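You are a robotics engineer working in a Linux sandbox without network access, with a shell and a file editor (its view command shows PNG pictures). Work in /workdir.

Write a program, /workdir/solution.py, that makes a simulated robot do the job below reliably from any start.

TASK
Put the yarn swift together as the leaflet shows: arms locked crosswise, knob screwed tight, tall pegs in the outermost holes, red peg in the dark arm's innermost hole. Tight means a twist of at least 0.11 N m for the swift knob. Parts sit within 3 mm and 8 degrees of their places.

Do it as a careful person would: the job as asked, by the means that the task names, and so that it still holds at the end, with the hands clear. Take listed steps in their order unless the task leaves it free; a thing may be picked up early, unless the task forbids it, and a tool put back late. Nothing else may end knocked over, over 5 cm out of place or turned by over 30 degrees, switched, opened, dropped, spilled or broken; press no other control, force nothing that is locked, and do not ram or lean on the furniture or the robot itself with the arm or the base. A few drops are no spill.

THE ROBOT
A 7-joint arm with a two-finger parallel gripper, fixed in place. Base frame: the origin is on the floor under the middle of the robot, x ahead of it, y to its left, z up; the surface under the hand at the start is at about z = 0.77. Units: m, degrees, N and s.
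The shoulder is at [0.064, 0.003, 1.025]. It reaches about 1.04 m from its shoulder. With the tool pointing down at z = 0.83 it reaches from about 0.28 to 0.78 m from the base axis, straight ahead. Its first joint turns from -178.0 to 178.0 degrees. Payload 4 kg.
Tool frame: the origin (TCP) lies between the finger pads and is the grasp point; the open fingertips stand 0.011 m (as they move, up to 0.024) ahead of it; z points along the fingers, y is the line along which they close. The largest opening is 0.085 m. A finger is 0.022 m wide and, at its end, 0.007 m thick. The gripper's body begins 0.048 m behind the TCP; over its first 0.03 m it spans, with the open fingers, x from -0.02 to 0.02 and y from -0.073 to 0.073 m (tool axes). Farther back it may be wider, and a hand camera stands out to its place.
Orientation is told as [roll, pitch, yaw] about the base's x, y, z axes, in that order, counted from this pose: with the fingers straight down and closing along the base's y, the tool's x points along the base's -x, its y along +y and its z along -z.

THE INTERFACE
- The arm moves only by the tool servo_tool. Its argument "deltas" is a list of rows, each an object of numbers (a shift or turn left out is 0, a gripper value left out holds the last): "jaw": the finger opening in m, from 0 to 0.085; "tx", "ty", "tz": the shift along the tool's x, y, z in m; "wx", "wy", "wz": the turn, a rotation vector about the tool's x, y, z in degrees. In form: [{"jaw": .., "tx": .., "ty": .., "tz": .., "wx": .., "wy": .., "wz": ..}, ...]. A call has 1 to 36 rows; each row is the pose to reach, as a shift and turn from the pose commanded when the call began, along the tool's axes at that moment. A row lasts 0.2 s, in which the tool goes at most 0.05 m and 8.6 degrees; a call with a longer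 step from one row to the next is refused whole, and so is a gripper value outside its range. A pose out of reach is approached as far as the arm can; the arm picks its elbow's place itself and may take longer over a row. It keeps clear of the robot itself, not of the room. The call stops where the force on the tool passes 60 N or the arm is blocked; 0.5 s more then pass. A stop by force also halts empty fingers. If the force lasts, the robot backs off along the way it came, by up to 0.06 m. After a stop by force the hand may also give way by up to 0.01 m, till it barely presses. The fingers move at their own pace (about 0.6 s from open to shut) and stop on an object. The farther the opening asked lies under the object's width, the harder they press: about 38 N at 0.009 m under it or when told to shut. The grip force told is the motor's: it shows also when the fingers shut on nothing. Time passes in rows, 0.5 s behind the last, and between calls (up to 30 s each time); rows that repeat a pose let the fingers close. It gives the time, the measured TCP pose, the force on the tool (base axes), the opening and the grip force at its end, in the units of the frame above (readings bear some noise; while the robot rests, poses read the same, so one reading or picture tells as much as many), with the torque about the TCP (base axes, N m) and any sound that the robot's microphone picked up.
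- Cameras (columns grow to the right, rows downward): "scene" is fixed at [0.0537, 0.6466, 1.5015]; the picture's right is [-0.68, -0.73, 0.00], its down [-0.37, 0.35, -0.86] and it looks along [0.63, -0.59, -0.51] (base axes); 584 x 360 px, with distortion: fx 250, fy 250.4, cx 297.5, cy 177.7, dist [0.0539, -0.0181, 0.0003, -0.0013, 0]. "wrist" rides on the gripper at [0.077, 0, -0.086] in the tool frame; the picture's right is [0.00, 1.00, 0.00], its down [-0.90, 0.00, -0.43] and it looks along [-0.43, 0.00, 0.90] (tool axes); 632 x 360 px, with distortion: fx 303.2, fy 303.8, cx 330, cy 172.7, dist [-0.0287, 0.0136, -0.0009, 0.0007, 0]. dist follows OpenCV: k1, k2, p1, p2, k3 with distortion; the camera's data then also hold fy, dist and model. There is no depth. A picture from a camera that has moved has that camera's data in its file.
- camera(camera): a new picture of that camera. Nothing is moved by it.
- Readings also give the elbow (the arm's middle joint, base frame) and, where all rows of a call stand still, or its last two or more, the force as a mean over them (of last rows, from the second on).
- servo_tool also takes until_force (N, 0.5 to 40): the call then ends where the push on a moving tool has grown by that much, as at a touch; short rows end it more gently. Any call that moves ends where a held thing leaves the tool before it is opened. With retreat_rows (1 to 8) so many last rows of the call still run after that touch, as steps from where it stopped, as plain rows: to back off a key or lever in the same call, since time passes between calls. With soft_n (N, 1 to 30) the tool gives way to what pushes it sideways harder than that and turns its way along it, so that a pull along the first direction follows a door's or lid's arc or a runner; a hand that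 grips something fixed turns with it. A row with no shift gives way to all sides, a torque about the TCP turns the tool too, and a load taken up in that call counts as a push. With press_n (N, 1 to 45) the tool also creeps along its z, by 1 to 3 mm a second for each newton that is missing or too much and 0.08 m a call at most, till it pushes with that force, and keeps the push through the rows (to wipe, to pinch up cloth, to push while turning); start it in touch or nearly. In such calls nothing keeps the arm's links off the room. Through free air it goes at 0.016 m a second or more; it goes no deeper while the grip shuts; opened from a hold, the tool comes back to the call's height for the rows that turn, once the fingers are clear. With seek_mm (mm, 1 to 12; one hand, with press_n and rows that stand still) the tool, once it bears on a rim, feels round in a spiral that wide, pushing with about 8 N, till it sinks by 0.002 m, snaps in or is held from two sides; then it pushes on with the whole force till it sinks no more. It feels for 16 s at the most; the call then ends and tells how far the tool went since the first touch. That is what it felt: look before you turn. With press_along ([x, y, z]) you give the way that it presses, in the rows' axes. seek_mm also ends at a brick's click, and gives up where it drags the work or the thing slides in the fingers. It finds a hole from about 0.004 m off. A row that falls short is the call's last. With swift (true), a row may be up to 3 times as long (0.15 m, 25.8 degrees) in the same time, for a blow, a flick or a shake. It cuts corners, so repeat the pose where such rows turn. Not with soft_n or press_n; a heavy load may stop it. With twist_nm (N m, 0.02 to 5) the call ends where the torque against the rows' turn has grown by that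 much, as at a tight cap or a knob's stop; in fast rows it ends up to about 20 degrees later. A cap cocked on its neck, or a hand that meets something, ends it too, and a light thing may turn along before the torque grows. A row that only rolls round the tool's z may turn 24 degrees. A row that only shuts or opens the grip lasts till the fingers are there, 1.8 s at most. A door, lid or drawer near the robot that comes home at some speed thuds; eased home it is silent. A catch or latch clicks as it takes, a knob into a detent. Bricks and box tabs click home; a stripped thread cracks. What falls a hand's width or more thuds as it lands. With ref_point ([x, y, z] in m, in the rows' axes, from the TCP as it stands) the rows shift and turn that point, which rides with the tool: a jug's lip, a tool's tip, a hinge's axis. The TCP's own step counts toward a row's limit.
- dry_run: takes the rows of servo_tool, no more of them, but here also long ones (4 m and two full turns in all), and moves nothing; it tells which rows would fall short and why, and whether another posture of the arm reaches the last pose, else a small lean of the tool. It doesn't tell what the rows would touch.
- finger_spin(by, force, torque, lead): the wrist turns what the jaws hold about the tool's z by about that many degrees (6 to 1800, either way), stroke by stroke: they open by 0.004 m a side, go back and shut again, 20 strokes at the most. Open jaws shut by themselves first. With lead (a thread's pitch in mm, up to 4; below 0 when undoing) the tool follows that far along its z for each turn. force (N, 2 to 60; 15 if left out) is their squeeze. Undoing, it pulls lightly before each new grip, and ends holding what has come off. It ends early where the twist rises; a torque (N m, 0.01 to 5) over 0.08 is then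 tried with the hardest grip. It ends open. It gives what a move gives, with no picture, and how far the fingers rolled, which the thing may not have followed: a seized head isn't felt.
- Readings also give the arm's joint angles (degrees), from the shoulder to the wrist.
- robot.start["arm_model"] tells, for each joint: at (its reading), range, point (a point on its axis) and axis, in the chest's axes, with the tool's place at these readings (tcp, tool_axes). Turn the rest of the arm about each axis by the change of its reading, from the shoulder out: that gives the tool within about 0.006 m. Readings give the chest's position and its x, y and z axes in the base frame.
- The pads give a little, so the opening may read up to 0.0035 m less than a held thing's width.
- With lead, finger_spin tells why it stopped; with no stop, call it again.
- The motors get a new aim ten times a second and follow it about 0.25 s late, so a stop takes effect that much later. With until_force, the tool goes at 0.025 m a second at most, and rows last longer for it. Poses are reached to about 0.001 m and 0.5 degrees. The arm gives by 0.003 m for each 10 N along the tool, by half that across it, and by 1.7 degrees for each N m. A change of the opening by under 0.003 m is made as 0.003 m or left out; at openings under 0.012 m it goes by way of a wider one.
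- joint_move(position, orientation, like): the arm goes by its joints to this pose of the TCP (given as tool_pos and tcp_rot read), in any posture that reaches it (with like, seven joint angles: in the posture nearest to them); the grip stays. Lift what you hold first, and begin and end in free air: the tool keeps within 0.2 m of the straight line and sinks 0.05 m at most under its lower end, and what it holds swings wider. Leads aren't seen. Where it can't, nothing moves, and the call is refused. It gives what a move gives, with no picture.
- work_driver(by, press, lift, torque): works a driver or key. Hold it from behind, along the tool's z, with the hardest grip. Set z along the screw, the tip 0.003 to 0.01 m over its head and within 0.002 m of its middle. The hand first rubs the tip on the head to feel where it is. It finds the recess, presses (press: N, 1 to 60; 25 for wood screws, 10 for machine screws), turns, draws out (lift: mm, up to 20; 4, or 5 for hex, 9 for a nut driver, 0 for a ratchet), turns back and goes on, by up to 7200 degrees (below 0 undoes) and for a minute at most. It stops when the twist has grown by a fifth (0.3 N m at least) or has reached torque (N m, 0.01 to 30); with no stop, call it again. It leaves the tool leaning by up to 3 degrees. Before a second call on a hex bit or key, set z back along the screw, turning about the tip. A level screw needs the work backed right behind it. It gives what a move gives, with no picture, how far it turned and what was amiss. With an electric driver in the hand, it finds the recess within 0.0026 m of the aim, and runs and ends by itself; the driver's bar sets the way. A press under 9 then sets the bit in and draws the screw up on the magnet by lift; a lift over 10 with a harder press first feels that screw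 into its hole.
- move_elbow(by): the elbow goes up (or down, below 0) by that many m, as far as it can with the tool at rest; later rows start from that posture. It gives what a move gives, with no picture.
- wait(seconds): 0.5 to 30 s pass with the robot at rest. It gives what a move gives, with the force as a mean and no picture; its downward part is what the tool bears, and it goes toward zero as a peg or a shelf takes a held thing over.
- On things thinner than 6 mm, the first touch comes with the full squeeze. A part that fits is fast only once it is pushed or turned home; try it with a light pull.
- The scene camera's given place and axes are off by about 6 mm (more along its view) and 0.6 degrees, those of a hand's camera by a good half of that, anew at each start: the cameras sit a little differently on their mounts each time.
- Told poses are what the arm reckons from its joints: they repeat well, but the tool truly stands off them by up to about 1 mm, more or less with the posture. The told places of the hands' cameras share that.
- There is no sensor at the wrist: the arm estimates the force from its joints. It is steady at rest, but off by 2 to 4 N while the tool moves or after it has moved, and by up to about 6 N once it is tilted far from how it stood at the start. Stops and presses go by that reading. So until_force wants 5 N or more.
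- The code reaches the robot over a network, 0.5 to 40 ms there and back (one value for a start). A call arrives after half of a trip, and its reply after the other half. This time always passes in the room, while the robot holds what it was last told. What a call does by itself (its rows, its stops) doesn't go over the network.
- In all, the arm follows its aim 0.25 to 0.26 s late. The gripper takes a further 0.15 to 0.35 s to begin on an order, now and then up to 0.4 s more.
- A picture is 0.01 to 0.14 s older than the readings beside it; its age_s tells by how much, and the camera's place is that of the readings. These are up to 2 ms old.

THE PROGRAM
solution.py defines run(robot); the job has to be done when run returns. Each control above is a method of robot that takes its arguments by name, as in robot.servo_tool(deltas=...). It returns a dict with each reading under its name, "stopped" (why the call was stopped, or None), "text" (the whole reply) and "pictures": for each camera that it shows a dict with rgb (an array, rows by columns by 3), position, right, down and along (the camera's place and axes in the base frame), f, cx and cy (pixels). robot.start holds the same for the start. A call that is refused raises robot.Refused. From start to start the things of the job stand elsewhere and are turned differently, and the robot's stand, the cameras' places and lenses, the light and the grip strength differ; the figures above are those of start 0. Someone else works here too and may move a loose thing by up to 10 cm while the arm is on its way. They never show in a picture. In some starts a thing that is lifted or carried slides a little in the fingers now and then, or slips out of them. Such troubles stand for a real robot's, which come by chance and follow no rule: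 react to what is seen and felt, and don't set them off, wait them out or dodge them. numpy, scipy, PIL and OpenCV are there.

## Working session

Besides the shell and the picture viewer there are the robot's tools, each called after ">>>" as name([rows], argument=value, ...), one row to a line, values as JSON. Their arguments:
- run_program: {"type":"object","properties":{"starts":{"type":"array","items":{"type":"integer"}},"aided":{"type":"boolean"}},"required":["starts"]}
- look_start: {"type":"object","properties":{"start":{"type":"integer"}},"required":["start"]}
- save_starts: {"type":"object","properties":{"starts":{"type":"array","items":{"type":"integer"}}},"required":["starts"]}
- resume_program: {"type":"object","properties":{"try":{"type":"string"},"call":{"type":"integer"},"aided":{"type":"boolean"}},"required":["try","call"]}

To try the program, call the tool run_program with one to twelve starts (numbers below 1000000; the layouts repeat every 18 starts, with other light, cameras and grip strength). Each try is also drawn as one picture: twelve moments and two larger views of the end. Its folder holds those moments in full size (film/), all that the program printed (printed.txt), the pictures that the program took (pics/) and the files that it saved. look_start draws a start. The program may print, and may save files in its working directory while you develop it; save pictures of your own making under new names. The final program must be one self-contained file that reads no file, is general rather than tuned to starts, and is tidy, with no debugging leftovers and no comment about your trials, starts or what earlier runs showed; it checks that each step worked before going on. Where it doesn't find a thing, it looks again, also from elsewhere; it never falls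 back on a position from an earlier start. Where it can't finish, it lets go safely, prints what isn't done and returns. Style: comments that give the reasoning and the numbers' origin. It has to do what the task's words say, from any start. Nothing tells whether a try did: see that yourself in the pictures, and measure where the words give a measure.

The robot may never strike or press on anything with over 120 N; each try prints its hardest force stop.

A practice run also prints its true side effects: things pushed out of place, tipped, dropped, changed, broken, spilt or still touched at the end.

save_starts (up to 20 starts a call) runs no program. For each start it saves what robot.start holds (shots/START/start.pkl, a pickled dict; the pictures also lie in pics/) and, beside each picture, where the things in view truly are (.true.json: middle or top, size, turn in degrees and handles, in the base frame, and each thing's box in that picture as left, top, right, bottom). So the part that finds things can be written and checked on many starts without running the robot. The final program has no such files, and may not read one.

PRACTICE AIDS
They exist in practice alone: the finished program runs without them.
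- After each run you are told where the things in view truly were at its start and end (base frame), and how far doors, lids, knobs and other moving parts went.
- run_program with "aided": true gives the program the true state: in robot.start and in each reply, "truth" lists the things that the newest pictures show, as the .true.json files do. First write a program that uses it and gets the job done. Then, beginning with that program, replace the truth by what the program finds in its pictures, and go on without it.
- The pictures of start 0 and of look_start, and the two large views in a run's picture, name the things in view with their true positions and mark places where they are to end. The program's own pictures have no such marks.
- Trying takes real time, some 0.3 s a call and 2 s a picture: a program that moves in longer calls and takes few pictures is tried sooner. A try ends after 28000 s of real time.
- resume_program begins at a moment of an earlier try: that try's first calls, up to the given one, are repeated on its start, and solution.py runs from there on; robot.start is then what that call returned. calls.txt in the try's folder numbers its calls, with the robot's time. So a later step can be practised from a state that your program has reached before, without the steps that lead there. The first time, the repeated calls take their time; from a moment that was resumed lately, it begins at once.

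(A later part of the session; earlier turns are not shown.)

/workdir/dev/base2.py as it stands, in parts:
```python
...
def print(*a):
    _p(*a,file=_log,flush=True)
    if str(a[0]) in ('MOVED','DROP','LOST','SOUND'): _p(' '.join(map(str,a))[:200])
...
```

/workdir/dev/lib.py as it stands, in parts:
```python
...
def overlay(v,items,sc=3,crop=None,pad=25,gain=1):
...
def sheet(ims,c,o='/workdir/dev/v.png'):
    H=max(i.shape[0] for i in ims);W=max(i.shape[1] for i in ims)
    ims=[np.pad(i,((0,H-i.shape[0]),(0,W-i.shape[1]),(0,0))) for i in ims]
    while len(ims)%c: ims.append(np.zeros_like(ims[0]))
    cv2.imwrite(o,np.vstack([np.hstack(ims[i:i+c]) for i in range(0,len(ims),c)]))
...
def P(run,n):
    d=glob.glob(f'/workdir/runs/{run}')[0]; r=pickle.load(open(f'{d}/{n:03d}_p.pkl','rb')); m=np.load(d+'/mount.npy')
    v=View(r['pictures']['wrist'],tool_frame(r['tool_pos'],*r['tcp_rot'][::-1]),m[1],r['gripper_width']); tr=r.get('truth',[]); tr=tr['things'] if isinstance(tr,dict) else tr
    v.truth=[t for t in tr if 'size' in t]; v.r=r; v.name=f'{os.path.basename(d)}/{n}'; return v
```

```bash
cd /workdir && cat src/f_job.py; cat dev/build.sh; cat dev/hooks.py
```

```text
# ---------------------------------------------------------------- the job

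PLAY = 0.018                              # how much wider than a part the fingers open
TIGHT = 0.2                               # N m: well over the 0.11 asked, about what the foot holds against
THREAD = 1.25                             # the spindle's pitch, mm


def grasp(part, yaw, pitch):
    """The tool's pose for holding a part that stands or lies level.

    An arm is taken 36 mm from its middle, so that the camera sees its bore and the fingers end up
    beside the other arm. A pitched finger's corner hangs lower, which the last term makes up for.
    """
    bite = min((part.shape.height - part.pinch) / 2, 0.016)
    height = part.pinch + bite + 0.011 * abs(np.sin(np.radians(pitch)))
    spot = part.pose[:3, 3] + [*0.036 * part.is_arm * unit(yaw), height]
    return nudged(tool_frame(spot, yaw, pitch), [0, 0, bite - fingertip(part.width), 0, 0, 0])


def clear_of(part):
    """How far the hand rises till its fingertips are well over the part."""
    return max(part.shape.height - part.pinch + 0.02, 0.055)


class Job:
    def __init__(self, robot):
        self.robot = robot
        self.hand = Hand(robot)
        self.bench = Bench(self.hand)
        self.swift = self.bench.swift
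        self.disc, self.light_arm, self.dark_arm, self.collar, self.knob, *self.pegs = self.bench.parts
        self.oriented = self.calibrated = self.tight = False

    def work(self):
        """Does whatever is still to do, from the way things stand."""
        if not self.oriented:
            self.hand.unwind()
            self.bench.find([self.swift])
            self.bench.mark_backdrop()
            self.oriented = True
        elif not self.calibrated:
            self.bench.find([self.swift])
        if not self.calibrated:
            self.bench.calibrate()
            self.calibrated = True
        if self.hand.held and not self.bench.refind_swift():
            self.put_back()
        if not self.hand.held:
            self.bench.find([self.swift, *self.bench.loose()])
        for part in self.bench.parts:
            while part.seat is None:
                if not self.hand.held:
                    # Of like parts, the one nearest to the swift stands at the free end of their row.
                    alike = [p for p in self.bench.loose() if p.shape is part.shape]
                    self.pick(min(alike, key=lambda p: apart(p.pose, self.swift.pose)))
                self.put(self.hand.held)
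            if part is self.knob and not self.tight:
                self.tighten()
        self.inspect()

    def awkwardness(self, part):
        """A function that rates a tool pose at the part: by things near the hand, reach, and the wrist's turn."""
        crowding = self.bench.crowding(hand_points(part.width + PLAY), but=[part])

        def rate(pose):
            poses = [pose, raised(pose, clear_of(part))]
            turn = abs(angles(pose)[3] - outward(pose[:3, 3]))
            short = max(np.abs(within_reach(p) - p).max() for p in poses)
            return crowding(poses) + short / MM + turn / 500 + max(turn - 155, 0)
        return rate

    # -- picking up

    def pick(self, part):
        hand, bench = self.hand, self.bench
        hand.relax()
        yaws = bearing(part.pose[:3, 0]) + np.arange(0, 360, 180 if part.is_arm else 10)
        rate = self.awkwardness(part)
        # Pitching the fingers away from the robot adds reach, so it is done only where needed.
        choices = [(grasp(part, yaw, part.pitch + more), more / 6) for yaw in yaws for more in (0, 8, 16)]
        hold = inverse(part.pose) @ min(choices, key=lambda c: rate(c[0]) + c[1])[0]
        bench.travel(raised(part.pose @ hold, clear_of(part)), jaw=part.width + PLAY)
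        bench.follow(part, [hand.look()])
        hand.move(raised(part.pose @ hold, clear_of(part)), part.pose @ hold, step=0.02, until_force=10)
        bench.follow(part, [hand.look()])
        if apart(hand.pose, part.pose @ hold) > 1.5 * MM:
            hand.move(part.pose @ hold)
        hand.go(jaw=0, rest=2)
        if abs(hand.jaw - part.width) > 4 * MM:
            raise Setback(f"the fingers did not close on the {part.name}")
        hand.held, hand.grip = part, inverse(hand.pose) @ part.pose
        hand.move(raised(hand.aim, 0.04), step=0.015)

    # -- putting in place

    def seats(self, part):
        """The poses, in the swift's axes, that would do for the part."""
        if part.is_arm:
            return [frame(part.seated * UP, yaw + 90 * (part is self.dark_arm)) for yaw in (0, 180)]
        spots = [np.zeros(2)]
        if part.shape is RED_PEG:
            spots = [Bar.HOLES[3] * unit(yaw) for yaw in (90, 270)]
        elif part.shape is TALL_PEG:
            # The far holes come first, so that no peg is carried over another.
            taken = [p.seat[:2, 3] for p in self.pegs if p.seat is not None]
            free = [spot for spot in (Bar.HOLES[-1] * unit(yaw) for yaw in range(0, 360, 90))
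                    if all(np.linalg.norm(spot - other) > 0.01 for other in taken)]
            spots = [max(free, key=lambda spot: apart(self.swift.pose @ frame([*spot, 0]), part.pose))]
        return [frame([*spot, part.seated], yaw) for spot in spots for yaw in range(0, 360, 10)]

    def lay_out_cross(self):
        """Chooses the cross's bearing: near the diagonal, where it needs least depth, and clear of the waiting parts."""
        cross = np.vstack([carry(frame(0.06 * UP, yaw), filling(LIGHT_ARM)[::9]) for yaw in (0, 90)])
        crowding = self.bench.crowding(cross, but=[self.swift, self.dark_arm], scale=0.02)
        place = self.swift.pose[:3, 3]
        self.bench.cross = min(range(20, 71, 2), key=lambda yaw: crowding([frame(place, yaw)]) + ((yaw - 45) / 20) ** 2)
        self.swift.pose = frame(place, self.bench.cross)

    def sight(self, part, seat, views):
        """Where the seat is now. The arms have play on the spindle, so a hole is found by its own arm."""
        if not part.is_peg:
            return self.swift.pose @ seat
        arm = self.light_arm if abs(seat[0, 3]) > abs(seat[1, 3]) else self.dark_arm
        pose = fit(views, arm.shape, self.swift.pose @ arm.seat, [0.3, 0.3, 0, 0, 0, 1], self.bench.bodies(but=[arm]))
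        return pose @ inverse(arm.seat) @ seat

    def put(self, part):
        hand, bench = self.hand, self.bench
        if part is self.light_arm:
            self.lay_out_cross()
        rate = self.awkwardness(part)
        seat = min(self.seats(part), key=lambda seat: rate(self.swift.pose @ seat @ inverse(hand.grip)))
        goal, depth = self.swift.pose @ seat, part.entry - part.seated

        def holding(height):
            return raised(goal, height) @ inverse(hand.grip)

        # The part and its seat are measured in one picture, till they are in line within a third
        # of the 2 mm that the chamfers make up for.
        bench.travel(holding(depth + 0.035))
        for _ in range(4):
            view = hand.look()
            bench.follow(self.swift, [view], shift=0 if part.is_peg else 3)     # an arm's end shows only the turn
            goal = self.sight(part, seat, [view])
            if np.linalg.norm((hand.pose @ hand.grip - raised(goal, depth + 0.004))[:3, 3]) < 1.2 * MM:
                break
            hand.move(holding(depth + 0.004), step=0.015)
        hand.go(holding(depth + 0.003), holding(part.let_go - MM), step=0.004, until_force=7 if part.is_peg else 15)
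        height = (hand.pose @ hand.grip - goal)[2, 3]
        if height > part.let_go + 4.5 * MM:          # half the height of the lowest ledge that could stop it
            raise Setback(f"the {part.name} did not go down to its seat")
        # A long part that misses may swing aside in the fingers instead of stopping the hand.
        if (part.is_peg or part.is_arm) and not self.sits(part, raised(seat, height), [hand.look(at_load=False)]):
            raise Setback(f"the {part.name} missed its place")
        self.release(part)
        bench.set_seat(part, seat)
        if part is not self.knob:
            hand.move(raised(hand.aim, clear_of(part)), step=0.02)
            self.check(part, [hand.look()])

    def put_back(self):
        """Sets the held part down gently where it was taken from."""
        hand, part = self.hand, self.hand.held
        self.bench.travel(raised(part.pose, 0.04) @ inverse(hand.grip))
        hand.look()
        hand.go(*(raised(part.pose, height) @ inverse(hand.grip) for height in (0.025, 0)), step=0.004, until_force=7)
        self.release(part)
        hand.move(raised(hand.aim, clear_of(part)), step=0.02)

    def release(self, part):
        self.hand.held = None
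        self.hand.go(jaw=part.width + PLAY, rest=2)

    def sits(self, part, seat, views):
        """Whether the pictures show the part in that seat. Seen aslant, one that stands too high seems shifted."""
        goal, others = self.sight(part, seat, views), self.bench.bodies(but=[part])
        pose = fit(views, part.shape, goal, [1, 1, 0, 1, 1, 1], others, reaches=(6, 4, 2, 1.5))
        return support(views, part.shape, pose, others) > SEEN and tilt(pose) < 5 and apart(pose, goal) < 2 * MM

    def check(self, part, views, heights=(0,)):
        """Makes sure that the part is at one of these heights over its seat, if need be by looks from two more sides."""
        spot = (self.swift.pose @ part.seat)[:2, 3]
        for side in (0, 0.05, -0.05):
            if side:
                views = [self.bench.look_from(vantage(spot + side * unit(outward(spot) + 90), 1.02))]
                self.bench.follow(self.swift, views)
            if any(self.sits(part, raised(part.seat, height), views) for height in heights):
                return
        self.bench.set_seat(part, None)
        raise Setback(f"the {part.name} is not in its place")

    # -- the knob

    def tighten(self):
        """Screws the knob down with the tool on the spindle's axis; it takes about six turns."""
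        hand, knob = self.hand, self.knob
        knob.pose = raised(self.swift.pose @ knob.seat, knob.let_go)
        hold = grasp(knob, outward(knob.pose[:3, 3]), 0)
        if apart(hand.pose, hold) > 0.01 or hand.pose[2, 3] > hold[2, 3] + 0.01:
            self.bench.travel(raised(hold, clear_of(knob)), jaw=knob.width + PLAY)
        hand.move(hold, step=0.01)
        for sunk in np.minimum(np.arange(1, 6) * 2.3 * THREAD * MM, knob.let_go):      # a call makes about 2.3 turns
            stopped = hand.read(self.robot.finger_spin(by=1200, force=15, torque=TIGHT, lead=THREAD))
            if stopped:
                break
            # The strokes let the hand creep by millimetres, so it is put back beside the sinking knob.
            hand.move(frame(raised(hold, -sunk)[:3, 3] - hand.aim[:3, 3]) @ hand.aim)
        hand.move(raised(hand.aim, clear_of(knob)), step=0.02)
        hand.relax()
        view = hand.look()
        self.bench.follow(self.swift, [view])
        if not (stopped and "torque asked" in stopped and self.sits(knob, knob.seat, [view])):
            self.check(knob, [view], heights=(0, knob.let_go))
            raise Setback("the knob is not tight")
        self.tight = True

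    # -- the end

    def inspect(self):
        spot = self.swift.pose[:2, 3]
        views = [self.bench.look_from(vantage(spot * share, 1.1)) for share in (1.15, 0.8)]
        self.bench.follow(self.swift, views)
        for part in self.pegs:
            self.check(part, views)

    def back_off(self):
        hand = self.hand
        if not hand.held:
            hand.go(jaw=min(hand.jaw + PLAY, 0.085), rest=2)
        hand.go(within_reach(raised(hand.aim, max(0.99 - hand.aim[2, 3], 0))), step=0.015)


def run(robot):
    job = Job(robot)
    for _ in range(6):
        try:
            job.work()
            print("The swift is put together.")
            return
        except (Setback, robot.Refused) as setback:
            print(f"Setback: {setback}.")
            job.back_off()
#!/bin/bash
cd /workdir; cat src/[a-z]_*.py > solution.py
[ "$1" = dev ] && cat dev/hooks.py >> solution.py
[ -n "$2" ] && cat $2 >> solution.py
python -m py_compile solution.py && wc -l solution.py


# ======== dev hooks ========
import pickle as _pk, time as _tm, traceback as _tb
np.set_printoptions(precision=2,suppress=True,linewidth=250)
_log=open('log.txt','w'); _S={'truth':[],'t':0,'n':0,'calls':0}
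def _L(*a): print(f"[{_S['t']:6.1f} c{_S['calls']} p{_S['n']-1}]",*a,file=_log,flush=True)
_N={'foot':'swift foot','brass disc':'brass bearing disc','light arm':'light swift arm','dark arm':'dark swift arm','white collar':'white collar','knob':'swift knob','tall peg':'tall swift peg','red peg':'short red peg'}
def _err(part,pose):
    c=carry(pose,[0,0,(0.1055 if part.name=='foot' else part.shape.height)/2]); T=[t for t in _S['truth'] if t['name']==_N[part.name]]
    if not T: return 'no truth'
    t=min(T,key=lambda t:np.linalg.norm(c-t['centre'])); s=f"err {np.round((c-t['centre'])*1000,1)} tilt {tilt(pose):.1f}/{t['tilt']}"
    if part.is_arm: s+=f" yaw {wrap(bearing(pose[:3,0])-t['yaw'],180):.1f}"
    return s
class _Proxy:
    def __init__(s,r): s._r=r; s.start=r.start; s.Refused=r.Refused; s.last=r.start; s.rec=[]
    def __getattr__(s,k):
        def f(**kw):
            r=getattr(s._r,k)(**kw); _S['calls']+=1; _S['t']=r.get('time',_S['t'])
            if k=='camera':
                tr=r.get('truth',[]); tr=tr['things'] if isinstance(tr,dict) else tr; _S['truth']=[t for t in tr if 'size' in t]
                _pk.dump({**{a:b for a,b in s.last.items() if a!='pictures'},**r},open(f"{_S['n']:03d}_p.pkl",'wb')); _S['n']+=1
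            else:
                s.last=r
                if r.get('stopped') or 'heard' in r['text'] or 'out of reach' in r['text'] or k!='servo_tool':
                    std=('time','tool_pos','tcp_rot','force','moment','gripper_w','grip_force','joint','elbow','chest','truth','mean f','stopped:')
                    _L('CALL',k,r.get('stopped'),r.get('tool_pos'),r.get('force'),r.get('gripper_width'),[l[:150] for l in r['text'].split('\n') if not l.startswith(std)])
            return r
        return f
def _wrap(cls,name,after=None,before=None):
    g=getattr(cls,name)
    def f(self,*a,**k):
        if before: before(self,*a,**k)
        r=g(self,*a,**k)
        if after: after(self,r,*a,**k)
        return r
    setattr(cls,name,f)
_sup=support; _last=[0,0]
def support(*a,**k):
    _last[0]=_sup(*a,**k); return _last[0]
_fit=fit
def fit(*a,**k):
    _last[1]=_fit(*a,**k); return _last[1]
def _mg(h,r,v):
    _L('  grip',h.held.name,f'{_sup([v],h.held.shape,h.grip):.2f}',_err(h.held,h.pose@h.grip),'w',h.jaw,'in tool',np.round(h.grip[:3,3]*1000,1))
_wrap(Hand,'measure_grip',_mg)
_fo=Bench.follow
def _follow(b,part,v,**k):
    old=part.pose
    try: _fo(b,part,v,**k)
    finally: _L('  follow',part.name,f'{_sup(v,part.shape,part.pose,b.bodies([part])):.2f}',_err(part,part.pose),'moved',f'{apart(old,part.pose)*1000:.1f} {wrap(bearing(part.pose[:3,0])-bearing(old[:3,0])):.1f}')
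Bench.follow=_follow
_wrap(Bench,'candidates',lambda b,r,part,v,m,span:_L('  cand',part.name,len(v),span,' | '.join(f"{s:.2f} {np.round(p[:3,3],3).tolist()} v{colour(v,part.shape,p,b.bodies([part])).sum():.1f}" for s,p in r[:3]),_err(part,r[0][1]) if r else ''))
def _cal(b,r): _L('calibrated',_err(b.swift,b.swift.pose),np.round((b.hand.mount-inverse(tool_frame(b.hand.robot.start['tool_pos'],*b.hand.robot.start['tcp_rot'][::-1]))@told_eye(b.hand.robot.start['pictures']['wrist']))[:3,3]*1000,1)); np.save('mount.npy',np.array([inverse(tool_frame(b.hand.robot.start['tool_pos'],*b.hand.robot.start['tcp_rot'][::-1]))@told_eye(b.hand.robot.start['pictures']['wrist']),b.hand.mount]))
_wrap(Bench,'calibrate',_cal)
_wrap(Bench,'travel',lambda b,r,goal,jaw=None:_L('  at',np.round(angles(goal),3).tolist()))
_wrap(Job,'pick',before=lambda j,p:_L('PICK',p.name,np.round(p.pose[:3,3],3).tolist()))
_wrap(Job,'put',before=lambda j,p:_L('PUT',p.name))
_wrap(Job,'lay_out_cross',lambda j,r:_L('cross',bearing(j.swift.pose[:3,0])))
_wrap(Job,'sits',lambda j,r,part,seat,v:_L('  sits',part.name,r,f'{_last[0]:.2f}',_err(part,_last[1]),'off nominal',np.round((_last[1]-j.swift.pose@seat)[:3,3]*1000,1)))
def _rattle(j,r):
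    a=j.hand.look(); j.robot.wait(seconds=0.7); b=j.hand.look(); d=np.abs(cv2.blur(grey(a.rgb)/a.bright-grey(b.rgb)/b.bright,(3,3)))*150; _L('RATTLE',(d>8).sum(),(d>15).sum(),f'{d.max():.0f}',[(t['name'][:9],t['tilt']) for t in _S['truth'] if t['tilt']>0 and 'leaf' not in t['name']])
_wrap(Job,'inspect',_rattle)
_si=Setback.__init__
def _sinit(s,*a): _L('SETBACK',*a); _si(s,*a)
Setback.__init__=_sinit
_run=run
def run(robot):
    t=_tm.process_time(); p=_Proxy(robot)
    try: _run(p)
    except Exception: _L(_tb.format_exc()); raise
    finally: _L('END cpu',_tm.process_time()-t)
```

```bash
cd /workdir && cat dev/lib.py dev/x_drop.py dev/drops.py dev/d4.py; ls runs dev
```

```text
import glob,pickle,os,time
for _f in sorted(glob.glob('/workdir/src/[a-z]_*.py')): exec(compile(open(_f).read(),_f,'exec'))
RUNS=sorted(glob.glob('/workdir/runs/01[12]_start*'),key=lambda d:int(d.split('start')[1]))
def sno(d): return int(d.split('start')[1].split('/')[0])
def told_mount(d):
    s=pickle.load(open(f'/workdir/shots/{sno(d)}/start.pkl','rb'))
    r,p,y=s['tcp_rot']; return inverse(tool_frame(s['tool_pos'],y,p,r))@told_eye(s['pictures']['wrist'])
_tm={}
def load(f,cal=True):
    d=os.path.dirname(f); r=pickle.load(open(f,'rb'))
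    if d not in _tm: _tm[d]=told_mount(d)
    m=_tm[d]; c=f'/workdir/dev/cal/{sno(d)}.npy'
    v=View(r['pictures']['wrist'],told_eye(r['pictures']['wrist'])@inverse(m),np.load(c) if cal and os.path.exists(c) else m,r.get('gripper_width',0.085))
    tr=r.get('truth',[]); tr=tr['things'] if isinstance(tr,dict) else tr
    v.truth=[t for t in tr if 'size' in t]; v.r=r; v.name=f.replace('/workdir/runs/','')[:-4]; return v
def pic(d,tag,cal=True):
    g=sorted(glob.glob(f'{d}/[0-9][0-9][0-9]_{tag}.pkl')); return load(g[-1],cal) if g else None
def true(v,name,near=None):
    c=[t for t in v.truth if t['name']==name]
    if not c: return None
    near=v.tool[:3,3] if near is None else near
    return min(c,key=lambda t:np.linalg.norm(np.subtract(t['centre'][:len(near)],near)))
def overlay(v,items,sc=3,crop=None,pad=25,gain=1):
    im=cv2.resize(np.clip(v.rgb[:,:,::-1]*gain,0,255).astype(np.uint8),None,fx=sc,fy=sc,interpolation=cv2.INTER_CUBIC); al=[]
    for it in items:
        _,uv,_,_=v.outline(it[0],it[1],it[2] if len(it)>2 else ()); al.append(uv)
        for x,y in np.round((uv+.5)*sc-.5).astype(int): im[y:y+1+(sc<3),x:x+1+(sc<3)]=(0,255,0)
    if crop:
        al=np.vstack(al); c=(al.min(0)+al.max(0))/2 if len(al) else v.middle
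        im=cv2.getRectSubPix(im,(int(crop[0]*sc),int(crop[1]*sc)),tuple(map(float,np.round(c*sc))))
    cv2.putText(im,v.name[4:],(3,12),0,0.4,(0,255,255),1); return im
def sheet(ims,c,o='/workdir/dev/v.png'):
    H=max(i.shape[0] for i in ims);W=max(i.shape[1] for i in ims)
    ims=[np.pad(i,((0,H-i.shape[0]),(0,W-i.shape[1]),(0,0))) for i in ims]
    while len(ims)%c: ims.append(np.zeros_like(ims[0]))
    cv2.imwrite(o,np.vstack([np.hstack(ims[i:i+c]) for i in range(0,len(ims),c)]))
np.set_printoptions(precision=2,suppress=True,linewidth=200)
def P(run,n):
    d=glob.glob(f'/workdir/runs/{run}')[0]; r=pickle.load(open(f'{d}/{n:03d}_p.pkl','rb')); m=np.load(d+'/mount.npy')
    v=View(r['pictures']['wrist'],tool_frame(r['tool_pos'],*r['tcp_rot'][::-1]),m[1],r['gripper_width']); tr=r.get('truth',[]); tr=tr['things'] if isinstance(tr,dict) else tr
    v.truth=[t for t in tr if 'size' in t]; v.r=r; v.name=f'{os.path.basename(d)}/{n}'; return v

def _run(robot):
    rng=np.random.default_rng(int(robot.start['pictures']['wrist']['rgb'].sum())%100000)
    job=Job(robot); hand,bench=job.hand,job.bench
    for _ in range(3):
        try:
            hand.unwind(); bench.find([job.swift]); bench.calibrate(); bench.mark_backdrop()
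            bench.find([p for p in bench.loose() if not p.is_arm]); break
        except Setback: job.back_off()
    talls=sorted(job.pegs[:4],key=lambda p:apart(p.pose,job.swift.pose))
    for part in [job.disc,job.collar,job.knob,talls[0],talls[1],job.pegs[4]]:
        try:
            job.pick(part)
            way=unit(bearing(job.swift.pose[:2,3]+[0.05,0]-hand.aim[:2,3])+rng.uniform(-10,30))*rng.uniform(0,0.06)
            hand.go(frame([*way,rng.uniform(0,0.03)])@hand.aim,step=0.02,rest=0)
            spot=(hand.aim@hand.grip)[:2,3]; hand.held=None; part.pose=None
            hand.go(frame([*way*.3,0])@hand.aim,jaw=part.width+0.006,rest=2)
            job.back_off(); hand.relax()
            n=_S['n']
            for a in (90,210,330): bench.look_from(vantage(spot+0.055*unit(outward(spot)+a),1.0))
            _L('DROP',part.name,n,spot.tolist(),[(t['centre'],t['tilt'],t['yaw']) for t in _S['truth'] if t['name']==_N[part.name]])
        except Setback: 
            hand.held=None; hand.go(jaw=0.07); job.back_off()
from lib import *
import re
NAME={'brass disc':'brass bearing disc','white collar':'white collar','knob':'swift knob','tall peg':'tall swift peg','red peg':'short red peg'}
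def drops(pat='022'):
    for f in sorted(glob.glob(f'/workdir/runs/{pat}_start*/log.txt')):
        run=f.split('/')[-2]
        for l in open(f):
            m=re.search(r'DROP ([a-z ]+) (\d+) (\[[^\]]*\])',l)
            if m: yield run,m.group(1),int(m.group(2)),np.array(eval(m.group(3)))
if __name__=='__main__':
    ims=[]; seen={}
    for run,nm,n,spot in drops():
        v=P(run,n); T=[t for t in v.truth if t['name']==NAME[nm] and not (nm=='tall peg' and abs(t['centre'][2]-.8415)<.002) and (run,tuple(t['centre'])) not in seen]
        if not T: print(run,nm,'none'); continue
        t=min(T,key=lambda t:np.linalg.norm(t['centre'][:2]-spot)); seen[run,tuple(t['centre'])]=1
        print(run[-2:],nm,n,'off %.0f'%(1000*np.linalg.norm(t['centre'][:2]-spot)),'z',t['centre'][2],'tilt',t['tilt'],end=' | ')
        if t['tilt']>3 or t['centre'][2]>.82:
            c=v.project(np.array(t['centre'])); im=overlay(v,[],sc=2); im=cv2.getRectSubPix(im,(256,200),tuple(map(float,c*2))); cv2.putText(im,f"{run[-2:]} {nm} {t['tilt']} {t['centre'][2]}",(3,12),0,.4,(0,255,255)); ims.append(im)
    sheet(ims,5)
from drops import *
K2=Turned([(4,6),(4,0,1),(10,0,1),(10,6),(13.5,6,1),(17.4,12.5),(17.6,23),(15,30,1),(8,31),(0,31),(0,6)])
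def resting(shape, spot, level, yaw, lean):
    middle = shape.radius if lean == 90 else shape.height / 2
    return frame([*spot, TABLE + level + middle], yaw, lean) @ frame(-shape.height / 2 * UP)
ims=[]
for run,n,lean in (('022_start28',31,90),('022_start27',25,90),('022_start25',31,180)):
    V=[P(run,n+k) for k in range(3)]; t=true(V[0],'swift knob')
    c=[(support(V,K2,p),p) for y in range(0,360,10) for p in [fit(V,K2,resting(K2,t['centre'][:2],BOARD,y,lean),[2,2,1,5,5,5],axes=frame(t['centre']))]]
    s,p=max(c,key=lambda f:f[0]); print(s,tilt(p),(carry(p,[0,0,.0155])-t['centre'])*1000,t['size'])
    ims+=[overlay(v,[(K2,p)],sc=7,crop=(56,50),gain=1.6) for v in V]
sheet(ims,3)
def wrist_joints(pose):
    wrist = pose[:3,3] - 0.31*pose[:3,2] - SHOULDER
    span = min(np.linalg.norm(wrist), 0.73)
    dip = np.arccos(wrist[2] / np.linalg.norm(wrist)) + np.arccos((span ** 2 + 0.314 ** 2 - 0.421 ** 2) / (2 * span * 0.314))
    forearm = frame(yaw=bearing(wrist), pitch=np.degrees(dip))
    return wrap(Rotation.from_matrix(forearm[:3,:3].T @ pose[:3,:3]).as_euler("ZYZ", degrees=True)+[0,0,180])
for run,ns in (('021_start5',(7,9,15,22,26,52,54,58,62,64,70,74,80)),):
    for n in ns:
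        r=pickle.load(open(f'/workdir/runs/{run}/{n:03d}_p.pkl','rb')); print(np.round(r['tcp_rot']),np.round(wrist_joints(tool_frame(r['tool_pos'],*r['tcp_rot'][::-1]))),np.round(r['joint angles'])[[4,5,6,2]])
print([t for t in V[0].truth if 'board' in t['name']])
dev:
base.py
base2.py
build.sh
bundle.py
c1.py
c10.py
c11.py
c12.py
c13.py
c14.py
c15.py
c16.py
c17.py
c18.py
c2.py
c3.py
c4.py
c5.py
c6.py
c7.py
c8.py
c9.py
cal
cal0.npy
cal1.npy
collect.py
d1.py
d2.py
d3.py
d4.py
drops.py
expA.py
hooks.py
lib.py
ls.py
m_scene0.png
m_scene1.png
m_wrist0.png
m_wrist1.png
mont.py
show.py
stat.py
t1.py
t2.py
t3.py
tr.py
v.png
v2.png
vis0.py
x_drop.py

runs:
002_start1
003_start0
004_start0
005_start0
006_start0
007_start0
008_start0
009_start0
010_start1
010_start2
010_start3
011_start0
011_start1
011_start4
011_start5
011_start6
011_start7
011_start8
011_start9
012_start10
012_start11
012_start12
012_start13
012_start14
012_start15
012_start16
012_start17
013_start16
014_start16
015_start16
016_start0
016_start1
017_start0
017_start1
018_start0
018_start1
019_start0
019_start1
019_start2
019_start3
020_start10
020_start11
020_start4
020_start5
020_start6
020_start7
020_start8
020_start9
021_start12
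021_start13
021_start14
021_start15
021_start16
021_start17
021_start18
021_start19
021_start20
021_start21
021_start22
021_start5
022_start23
022_start24
022_start25
022_start26
022_start27
022_start28
022_start29
022_start30
```

```bash
cd /workdir && ls runs/021_start14 | head -100 | tr '\n' ' '; echo; tail -40 runs/021_start14/log.txt | cut -c1-220; echo; tail -25 runs/021_start22/log.txt | cut -c1-220; cd dev; python drops.py
```

```text
000_p.pkl 001_p.pkl 002_p.pkl 003_p.pkl 004_p.pkl 005_p.pkl 006_p.pkl 007_p.pkl 008_p.pkl 009_p.pkl 010_p.pkl 011_p.pkl 012_p.pkl 013_p.pkl 014_p.pkl 015_p.pkl 016_p.pkl 017_p.pkl 018_p.pkl 019_p.pkl 020_p.pkl 021_p.pkl 022_p.pkl 023_p.pkl 024_p.pkl 025_p.pkl 026_p.pkl 027_p.pkl 028_p.pkl 029_p.pkl 030_p.pkl 031_p.pkl 032_p.pkl 033_p.pkl 034_p.pkl 035_p.pkl 036_p.pkl 037_p.pkl 038_p.pkl 039_p.pkl 040_p.pkl 041_p.pkl 042_p.pkl 043_p.pkl 044_p.pkl 045_p.pkl 046_p.pkl 047_p.pkl 048_p.pkl 049_p.pkl 050_p.pkl 051_p.pkl 052_p.pkl 053_p.pkl 054_p.pkl 055_p.pkl 056_p.pkl 057_p.pkl 058_p.pkl 059_p.pkl 060_p.pkl 061_p.pkl 062_p.pkl 063_p.pkl 064_p.pkl 065_p.pkl 066_p.pkl 067_p.pkl 068_p.pkl 069_p.pkl 070_p.pkl 071_p.pkl 072_p.pkl 073_p.pkl 074_p.pkl 075_p.pkl 076_p.pkl 077_p.pkl 078_p.pkl 079_p.pkl 080_p.pkl 081_p.pkl 082_p.pkl 083_p.pkl 084_p.pkl 085_p.pkl 086_p.pkl 087_p.pkl 088_p.pkl 089_p.pkl 090_p.pkl 091_p.pkl 092_p.pkl 093_p.pkl 094_p.pkl 095_p.pkl 096_p.pkl 097_p.pkl 098_p.pkl 099_p.pkl 
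[ 997.9 c363 p143]   cand tall peg 2 0.14  
[ 997.9 c363 p143]   cand tall peg 4 0.6  
[ 997.9 c363 p143] SETBACK the tall peg is nowhere to be seen
[1005.5 c366 p143] CALL move_elbow None [0.3214, 0.4199, 1.0002] [0.1, 0.9, 1.2] 0.0853 ['out of reach, approached as far as the arm can: row 1']
[1013.8 c368 p143]   at [0.502, -0.29, 1.12, 150.0, 22.0, 0.0]
[1017.4 c370 p144]   at [0.58, 0.0, 1.12, 180.0, 22.0, 0.0]
[1021.0 c372 p145]   at [0.492, 0.307, 1.12, 212.0, 22.0, 0.0]
[1021.0 c373 p146]   cand foot 3 0.6 0.78 [0.513, 0.057, 0.77] v1.8 err [ 0.1  0.2 -0.2] tilt 0.0/0
[1038.5 c374 p146]   at [0.479, 0.007, 1.0, 180.833, 22.0, 0.0]
[1040.6 c376 p147]   at [0.468, 0.099, 1.0, 191.896, 22.0, 0.0]
[1040.6 c377 p148]   cand foot 2 0.14 0.79 [0.513, 0.057, 0.77] v2.2 err [ 0.5  0.3 -0.2] tilt 0.0/0
[1040.6 c377 p148]   cand red peg 3 0.6 0.66 [0.45, 0.408, 0.779] v1.4 err [-0.7  0.2  0.5] tilt 0.2/0
[1054.8 c378 p148]   at [0.452, 0.347, 1.0, 217.502, 22.0, 0.0]
[1057.0 c380 p149]   at [0.389, 0.416, 1.0, 226.907, 22.0, 0.0]
[1057.0 c381 p150]   cand red peg 2 0.14 0.79 [0.451, 0.408, 0.779] v1.9 err [ 0.2 -0.3  0.5] tilt 0.1/0
[1057.0 c381 p150]   cand tall peg 2 0.14 0.65 [0.382, 0.417, 0.779] v2.6 err [ 0.4 -0.5 -0.5] tilt 0.0/0
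[1057.0 c381 p150]   cand tall peg 2 0.14  
[1057.0 c381 p150]   cand tall peg 2 0.14  
[1057.0 c381 p150]   cand tall peg 3 0.6  
[1065.1 c382 p150]   at [0.218, 0.311, 1.12, 235.0, 22.0, 0.0]
[1068.2 c384 p151]   at [0.377, 0.124, 1.12, 198.0, 22.0, 0.0]
[1071.4 c386 p152]   at [0.375, -0.124, 1.12, 162.0, 22.0, 0.0]
[1074.6 c388 p153]   at [0.218, -0.311, 1.12, 125.0, 22.0, 0.0]
[1083.3 c391 p154]   at [0.39, 0.357, 1.0, 222.463, 22.0, 0.0]
[1085.5 c393 p155]   at [0.321, 0.419, 1.0, 232.557, 22.0, 0.0]
[1085.5 c394 p156]   cand tall peg 2 0.14  
[1085.5 c394 p156]   cand tall peg 2 0.14  
[1085.5 c394 p156]   cand tall peg 4 0.6  
[1089.9 c395 p156] CALL move_elbow None [0.321, 0.4198, 1.0013] [0.1, 1.3, 0.9] 0.0853 ['out of reach, approached as far as the arm can: row 1']
[1100.0 c398 p156]   at [0.424, -0.424, 1.12, 135.0, 31.866, 0.0]
[1103.5 c400 p157]   at [0.58, -0.155, 1.12, 165.0, 31.866, 0.0]
[1107.1 c402 p158]   at [0.58, 0.155, 1.12, 195.0, 31.866, 0.0]
[1110.7 c404 p159]   at [0.424, 0.424, 1.12, 225.0, 31.866, 0.0]
[1113.3 c406 p160]   at [0.39, 0.357, 1.0, 222.463, 22.0, 0.0]
[1115.5 c408 p161]   at [0.321, 0.419, 1.0, 232.557, 22.0, 0.0]
[1115.5 c409 p162]   cand tall peg 2 0.14  
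[1115.5 c409 p162]   cand tall peg 2 0.14  
[1115.5 c409 p162]   cand tall peg 4 0.6  
[1115.5 c409 p162] SETBACK the tall peg is nowhere to be seen
[1121.0 c411 p162] END cpu 263.428954571

[ 841.8 c299 p113]   cand tall peg 2 0.14 0.65 [0.49, 0.361, 0.779] v3.2 err [-0.7 -0.4  0.5] tilt 0.1/0
[ 841.8 c299 p113]   cand tall peg 2 0.14  
[ 841.8 c299 p113]   cand tall peg 2 0.14  
[ 841.8 c299 p113]   cand tall peg 3 0.6  
[ 850.6 c300 p113]   at [0.218, 0.311, 1.12, 235.0, 22.0, 0.0]
[ 853.8 c302 p114]   at [0.377, 0.124, 1.12, 198.0, 22.0, 0.0]
[ 856.9 c304 p115]   at [0.375, -0.124, 1.12, 162.0, 22.0, 0.0]
[ 860.1 c306 p116]   at [0.218, -0.311, 1.12, 125.0, 22.0, 0.0]
[ 868.7 c309 p117]   at [0.486, 0.299, 1.0, 211.645, 22.0, 0.0]
[ 870.9 c311 p118]   at [0.43, 0.375, 1.0, 221.038, 22.0, 0.0]
[ 870.9 c312 p119]   cand tall peg 2 0.14  
[ 870.9 c312 p119]   cand tall peg 2 0.14  
[ 870.9 c312 p119]   cand tall peg 4 0.6  
[ 883.7 c314 p119]   at [0.424, -0.424, 1.12, 135.0, 31.866, 0.0]
[ 887.2 c316 p120]   at [0.58, -0.155, 1.12, 165.0, 31.866, 0.0]
[ 890.8 c318 p121]   at [0.58, 0.155, 1.12, 195.0, 31.866, 0.0]
[ 894.4 c320 p122]   at [0.424, 0.424, 1.12, 225.0, 31.866, 0.0]
[ 897.3 c322 p123]   at [0.486, 0.299, 1.0, 211.645, 22.0, 0.0]
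[ 899.5 c324 p124]   at [0.43, 0.375, 1.0, 221.038, 22.0, 0.0]
[ 899.5 c325 p125]   cand tall peg 2 0.14  
[ 899.5 c325 p125]   cand tall peg 2 0.14  
[ 899.5 c325 p125]   cand tall peg 4 0.6 0.39 [0.438, 0.371, 0.779] v4.6 err [-52.8  10.5   0.5] tilt 0.5/0
[ 899.5 c325 p125]   cand tall peg 2 0.14  
[ 899.5 c325 p125] SETBACK the tall peg is nowhere to be seen
[ 906.2 c327 p125] END cpu 209.141642236
23 white collar 21 off 4 z 0.801 tilt 0 | 23 knob 26 off 19 z 0.811 tilt 0 | 23 tall peg 31 off 75 z 0.778 tilt 90 | 022_start23 tall peg none
23 red peg 41 off 19 z 0.828 tilt 0 | 24 brass disc 21 off 15 z 0.808 tilt 14 | 24 knob 28 off 7 z 0.811 tilt 0 | 24 tall peg 33 off 70 z 0.789 tilt 101 | 24 tall peg 38 off 68 z 0.801 tilt 113 | 24 red peg 43 off 4 z 0.828 tilt 0 | 25 brass disc 21 off 1 z 0.802 tilt 0 | 25 white collar 26 off 8 z 0.801 tilt 0 | 25 knob 31 off 24 z 0.811 tilt 180 | 25 tall peg 36 off 87 z 0.778 tilt 90 | 25 tall peg 41 off 3 z 0.858 tilt 0 | 25 red peg 46 off 15 z 0.828 tilt 0 | 26 brass disc 21 off 15 z 0.81 tilt 18 | 26 knob 27 off 15 z 0.814 tilt 162 | 26 tall peg 32 off 66 z 0.778 tilt 90 | 26 tall peg 37 off 15 z 0.858 tilt 0 | 26 red peg 42 off 8 z 0.828 tilt 0 | 27 brass disc 19 off 16 z 0.81 tilt 20 | 27 knob 25 off 79 z 0.813 tilt 90 | 27 tall peg 30 off 82 z 0.778 tilt 90 | 27 tall peg 35 off 81 z 0.778 tilt 90 | 28 brass disc 21 off 2 z 0.802 tilt 0 | 28 white collar 26 off 72 z 0.775 tilt 180 | 28 knob 31 off 18 z 0.813 tilt 90 | 28 tall peg 36 off 84 z 0.778 tilt 90 | 28 tall peg 41 off 92 z 0.789 tilt 101 | 28 red peg 46 off 9 z 0.821 tilt 13 | 29 brass disc 19 off 4 z 0.802 tilt 0 | 29 tall peg 27 off 88 z 0.778 tilt 90 | 29 tall peg 32 off 306 z 0.008 tilt 90 | 29 red peg 37 off 4 z 0.828 tilt 0 | 30 brass disc 21 off 12 z 0.808 tilt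 14 | 30 knob 27 off 66 z 0.785 tilt 180 | 30 tall peg 32 off 75 z 0.778 tilt 90 | 30 tall peg 37 off 83 z 0.794 tilt 95 | 30 red peg 42 off 14 z 0.828 tilt 0 | 
```

View /workdir/start0/pics/000_scene.png

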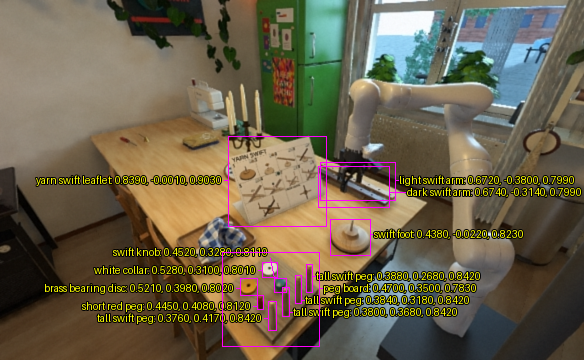

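```bash
cd /workdir && grep -n -B6 -A3 "slipped" runs/021_start14/log.txt runs/021_start22/log.txt | cut -c1-230; cd dev; cat > e1.py <<'EOF'
from lib import *
ims=[]
for run,ns in (('021_start14',(148,149)),('021_start22',(117,118))):
    for n in ns:
        v=P(run,n); print(run,n,[(t['name'][:9],t['centre'],t['tilt'],t['yaw']) for t in v.truth if 'peg' in t['name']]); ims.append(overlay(v,[],sc=1))
sheet(ims,2)
EOF
python e1.py
```

```text
runs/021_start14/log.txt-130-[ 512.3 c167 p61] PICK tall peg [0.386, 0.367, 0.779]
runs/021_start14/log.txt-131-[ 518.6 c169 p61]   at [0.386, 0.364, 0.951, 100.0, -18.0, 0.0]
runs/021_start14/log.txt-132-[ 518.6 c170 p62]   follow tall peg 0.56 err [-0.2  0.4 -0.5] tilt 0.2/0 moved 1.2 0.0
runs/021_start14/log.txt-133-[ 522.6 c172 p63]   follow tall peg 0.61 err [-0.5 -0.4 -0.5] tilt 0.1/0 moved 0.7 -0.0
runs/021_start14/log.txt-134-[ 525.8 c174 p63] PUT tall peg
runs/021_start14/log.txt-135-[ 527.9 c175 p63] CALL servo_tool stopped in row 8: the held thing left the tool; the commanded pose is now the measured one [0.4647, 0.3397, 0.9829] [-0.5, 0.9, 1.5] 0.0 ['heard: thud', 'stopped in ro
runs/021_start14/log.txt:136:[ 527.9 c175 p63] SETBACK the tall peg slipped out of the fingers
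runs/021_start14/log.txt-137-[ 538.0 c179 p63]   at [0.502, -0.29, 1.12, 150.0, 22.0, 0.0]
runs/021_start14/log.txt-138-[ 541.6 c181 p64]   at [0.58, 0.0, 1.12, 180.0, 22.0, 0.0]
runs/021_start14/log.txt-139-[ 545.2 c183 p65]   at [0.492, 0.307, 1.12, 212.0, 22.0, 0.0]
--
runs/021_start22/log.txt-69-[ 188.4 c79 p32]   grip brass disc 0.71 err [ 0.9 -0.1  2.6] tilt 3.6/2 w 0.0492 in tool [ 1.8  0.2 23.4]
runs/021_start22/log.txt-70-[ 190.8 c80 p32]   at [0.679, 0.008, 1.09, 190.033, 0.0, 0.0]
runs/021_start22/log.txt-71-[ 190.8 c81 p33]   grip brass disc 0.71 err [1.1 0.8 2.4] tilt 3.6/2 w 0.0492 in tool [ 1.8  0.2 23.4]
runs/021_start22/log.txt-72-[ 190.8 c81 p33]   cand foot 2 0.14 0.75 [0.637, 0.046, 0.77] v2.8 err [-0.8  1.3 -0.2] tilt 0.0/0
runs/021_start22/log.txt-73-[ 190.8 c81 p33] PUT brass disc
runs/021_start22/log.txt-74-[ 194.8 c82 p33] CALL servo_tool stopped in row 6: the held thing left the tool; the commanded pose is now the measured one [0.637, 0.0469, 1.0429] [-0.2, -0.7, -1.1] 0.0072 ['heard: thud, thud', 'stopp
runs/021_start22/log.txt:75:[ 194.8 c82 p33] SETBACK the brass disc slipped out of the fingers
runs/021_start22/log.txt-76-[ 201.6 c85 p33]   at [0.502, -0.29, 1.12, 150.0, 22.0, 0.0]
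runs/021_start22/log.txt-77-[ 205.1 c87 p34]   at [0.58, 0.0, 1.12, 180.0, 22.0, 0.0]
runs/021_start22/log.txt-78-[ 208.7 c89 p35]   at [0.492, 0.307, 1.12, 212.0, 22.0, 0.0]
--
runs/021_start22/log.txt-196-[ 657.1 c230 p85] PICK tall peg [0.49, 0.31, 0.779]
runs/021_start22/log.txt-197-[ 662.7 c232 p85]   at [0.49, 0.308, 0.951, 90.0, -18.0, 0.0]
runs/021_start22/log.txt-198-[ 662.7 c233 p86]   follow tall peg 0.62 err [-0.5  0.6 -0.5] tilt 0.1/0 moved 1.4 -0.0
runs/021_start22/log.txt-199-[ 666.7 c235 p87]   follow tall peg 0.63 err [-0.5  0.5 -0.5] tilt 0.1/0 moved 0.2 -0.0
runs/021_start22/log.txt-200-[ 669.6 c237 p87] PUT tall peg
runs/021_start22/log.txt-201-[ 671.8 c238 p87] CALL servo_tool stopped in row 8: the held thing left the tool; the commanded pose is now the measured one [0.5837, 0.2919, 0.9816] [1.1, -0.7, -0.4] 0.0 ['heard: thud', 'stopped in r
runs/021_start22/log.txt:202:[ 671.8 c238 p87] SETBACK the tall peg slipped out of the fingers
runs/021_start22/log.txt-203-[ 675.5 c241 p87] CALL move_elbow None [0.5837, 0.292, 0.9899] [-0.3, -1.2, -2.2] 0.018 ['out of reach, approached as far as the arm can: row 1']
runs/021_start22/log.txt-204-[ 682.6 c243 p87]   at [0.502, -0.29, 1.12, 150.0, 22.0, 0.0]
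runs/021_start22/log.txt-205-[ 686.1 c245 p88]   at [0.58, 0.0, 1.12, 180.0, 22.0, 0.0]
021_start14 148 [('tall swif', [0.382, 0.418, 0.842], 0, -86.0), ('tall swif', [0.477, 0.281, 0.804], 90, -142.0), ('tall swif', [0.384, -0.109, 0.895], 0, -26.0), ('tall swif', [0.679, -0.072, 0.895], 0, 53.0), ('short red', [0.451, 0.408, 0.811], 0, -86.0), ('peg board', [0.476, 0.35, 0.783], 0, -86.0)]
021_start14 149 [('tall swif', [0.382, 0.418, 0.842], 0, -86.0), ('tall swif', [0.477, 0.281, 0.804], 90, -142.0), ('tall swif', [0.384, -0.109, 0.895], 0, -26.0), ('tall swif', [0.679, -0.072, 0.895], 0, 53.0), ('short red', [0.451, 0.408, 0.811], 0, -86.0), ('peg board', [0.476, 0.35, 0.783], 0, -86.0)]
021_start22 117 [('tall swif', [0.491, 0.361, 0.841], 0, -90.0), ('tall swif', [0.506, 0.237, 0.804], 90, 147.0), ('tall swif', [0.535, -0.137, 0.895], 0, 7.0), ('tall swif', [0.82, -0.06, 0.895], 0, 150.0), ('short red', [0.559, 0.346, 0.812], 0, -90.0)]
021_start22 118 [('tall swif', [0.491, 0.361, 0.841], 0, -90.0), ('tall swif', [0.506, 0.237, 0.804], 90, 147.0), ('tall swif', [0.535, -0.137, 0.895], 0, 7.0), ('tall swif', [0.82, -0.06, 0.895], 0, 150.0), ('short red', [0.559, 0.346, 0.812], 0, -90.0), ('peg board', [0.579, 0.286, 0.783], 0, -90.0)]
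```

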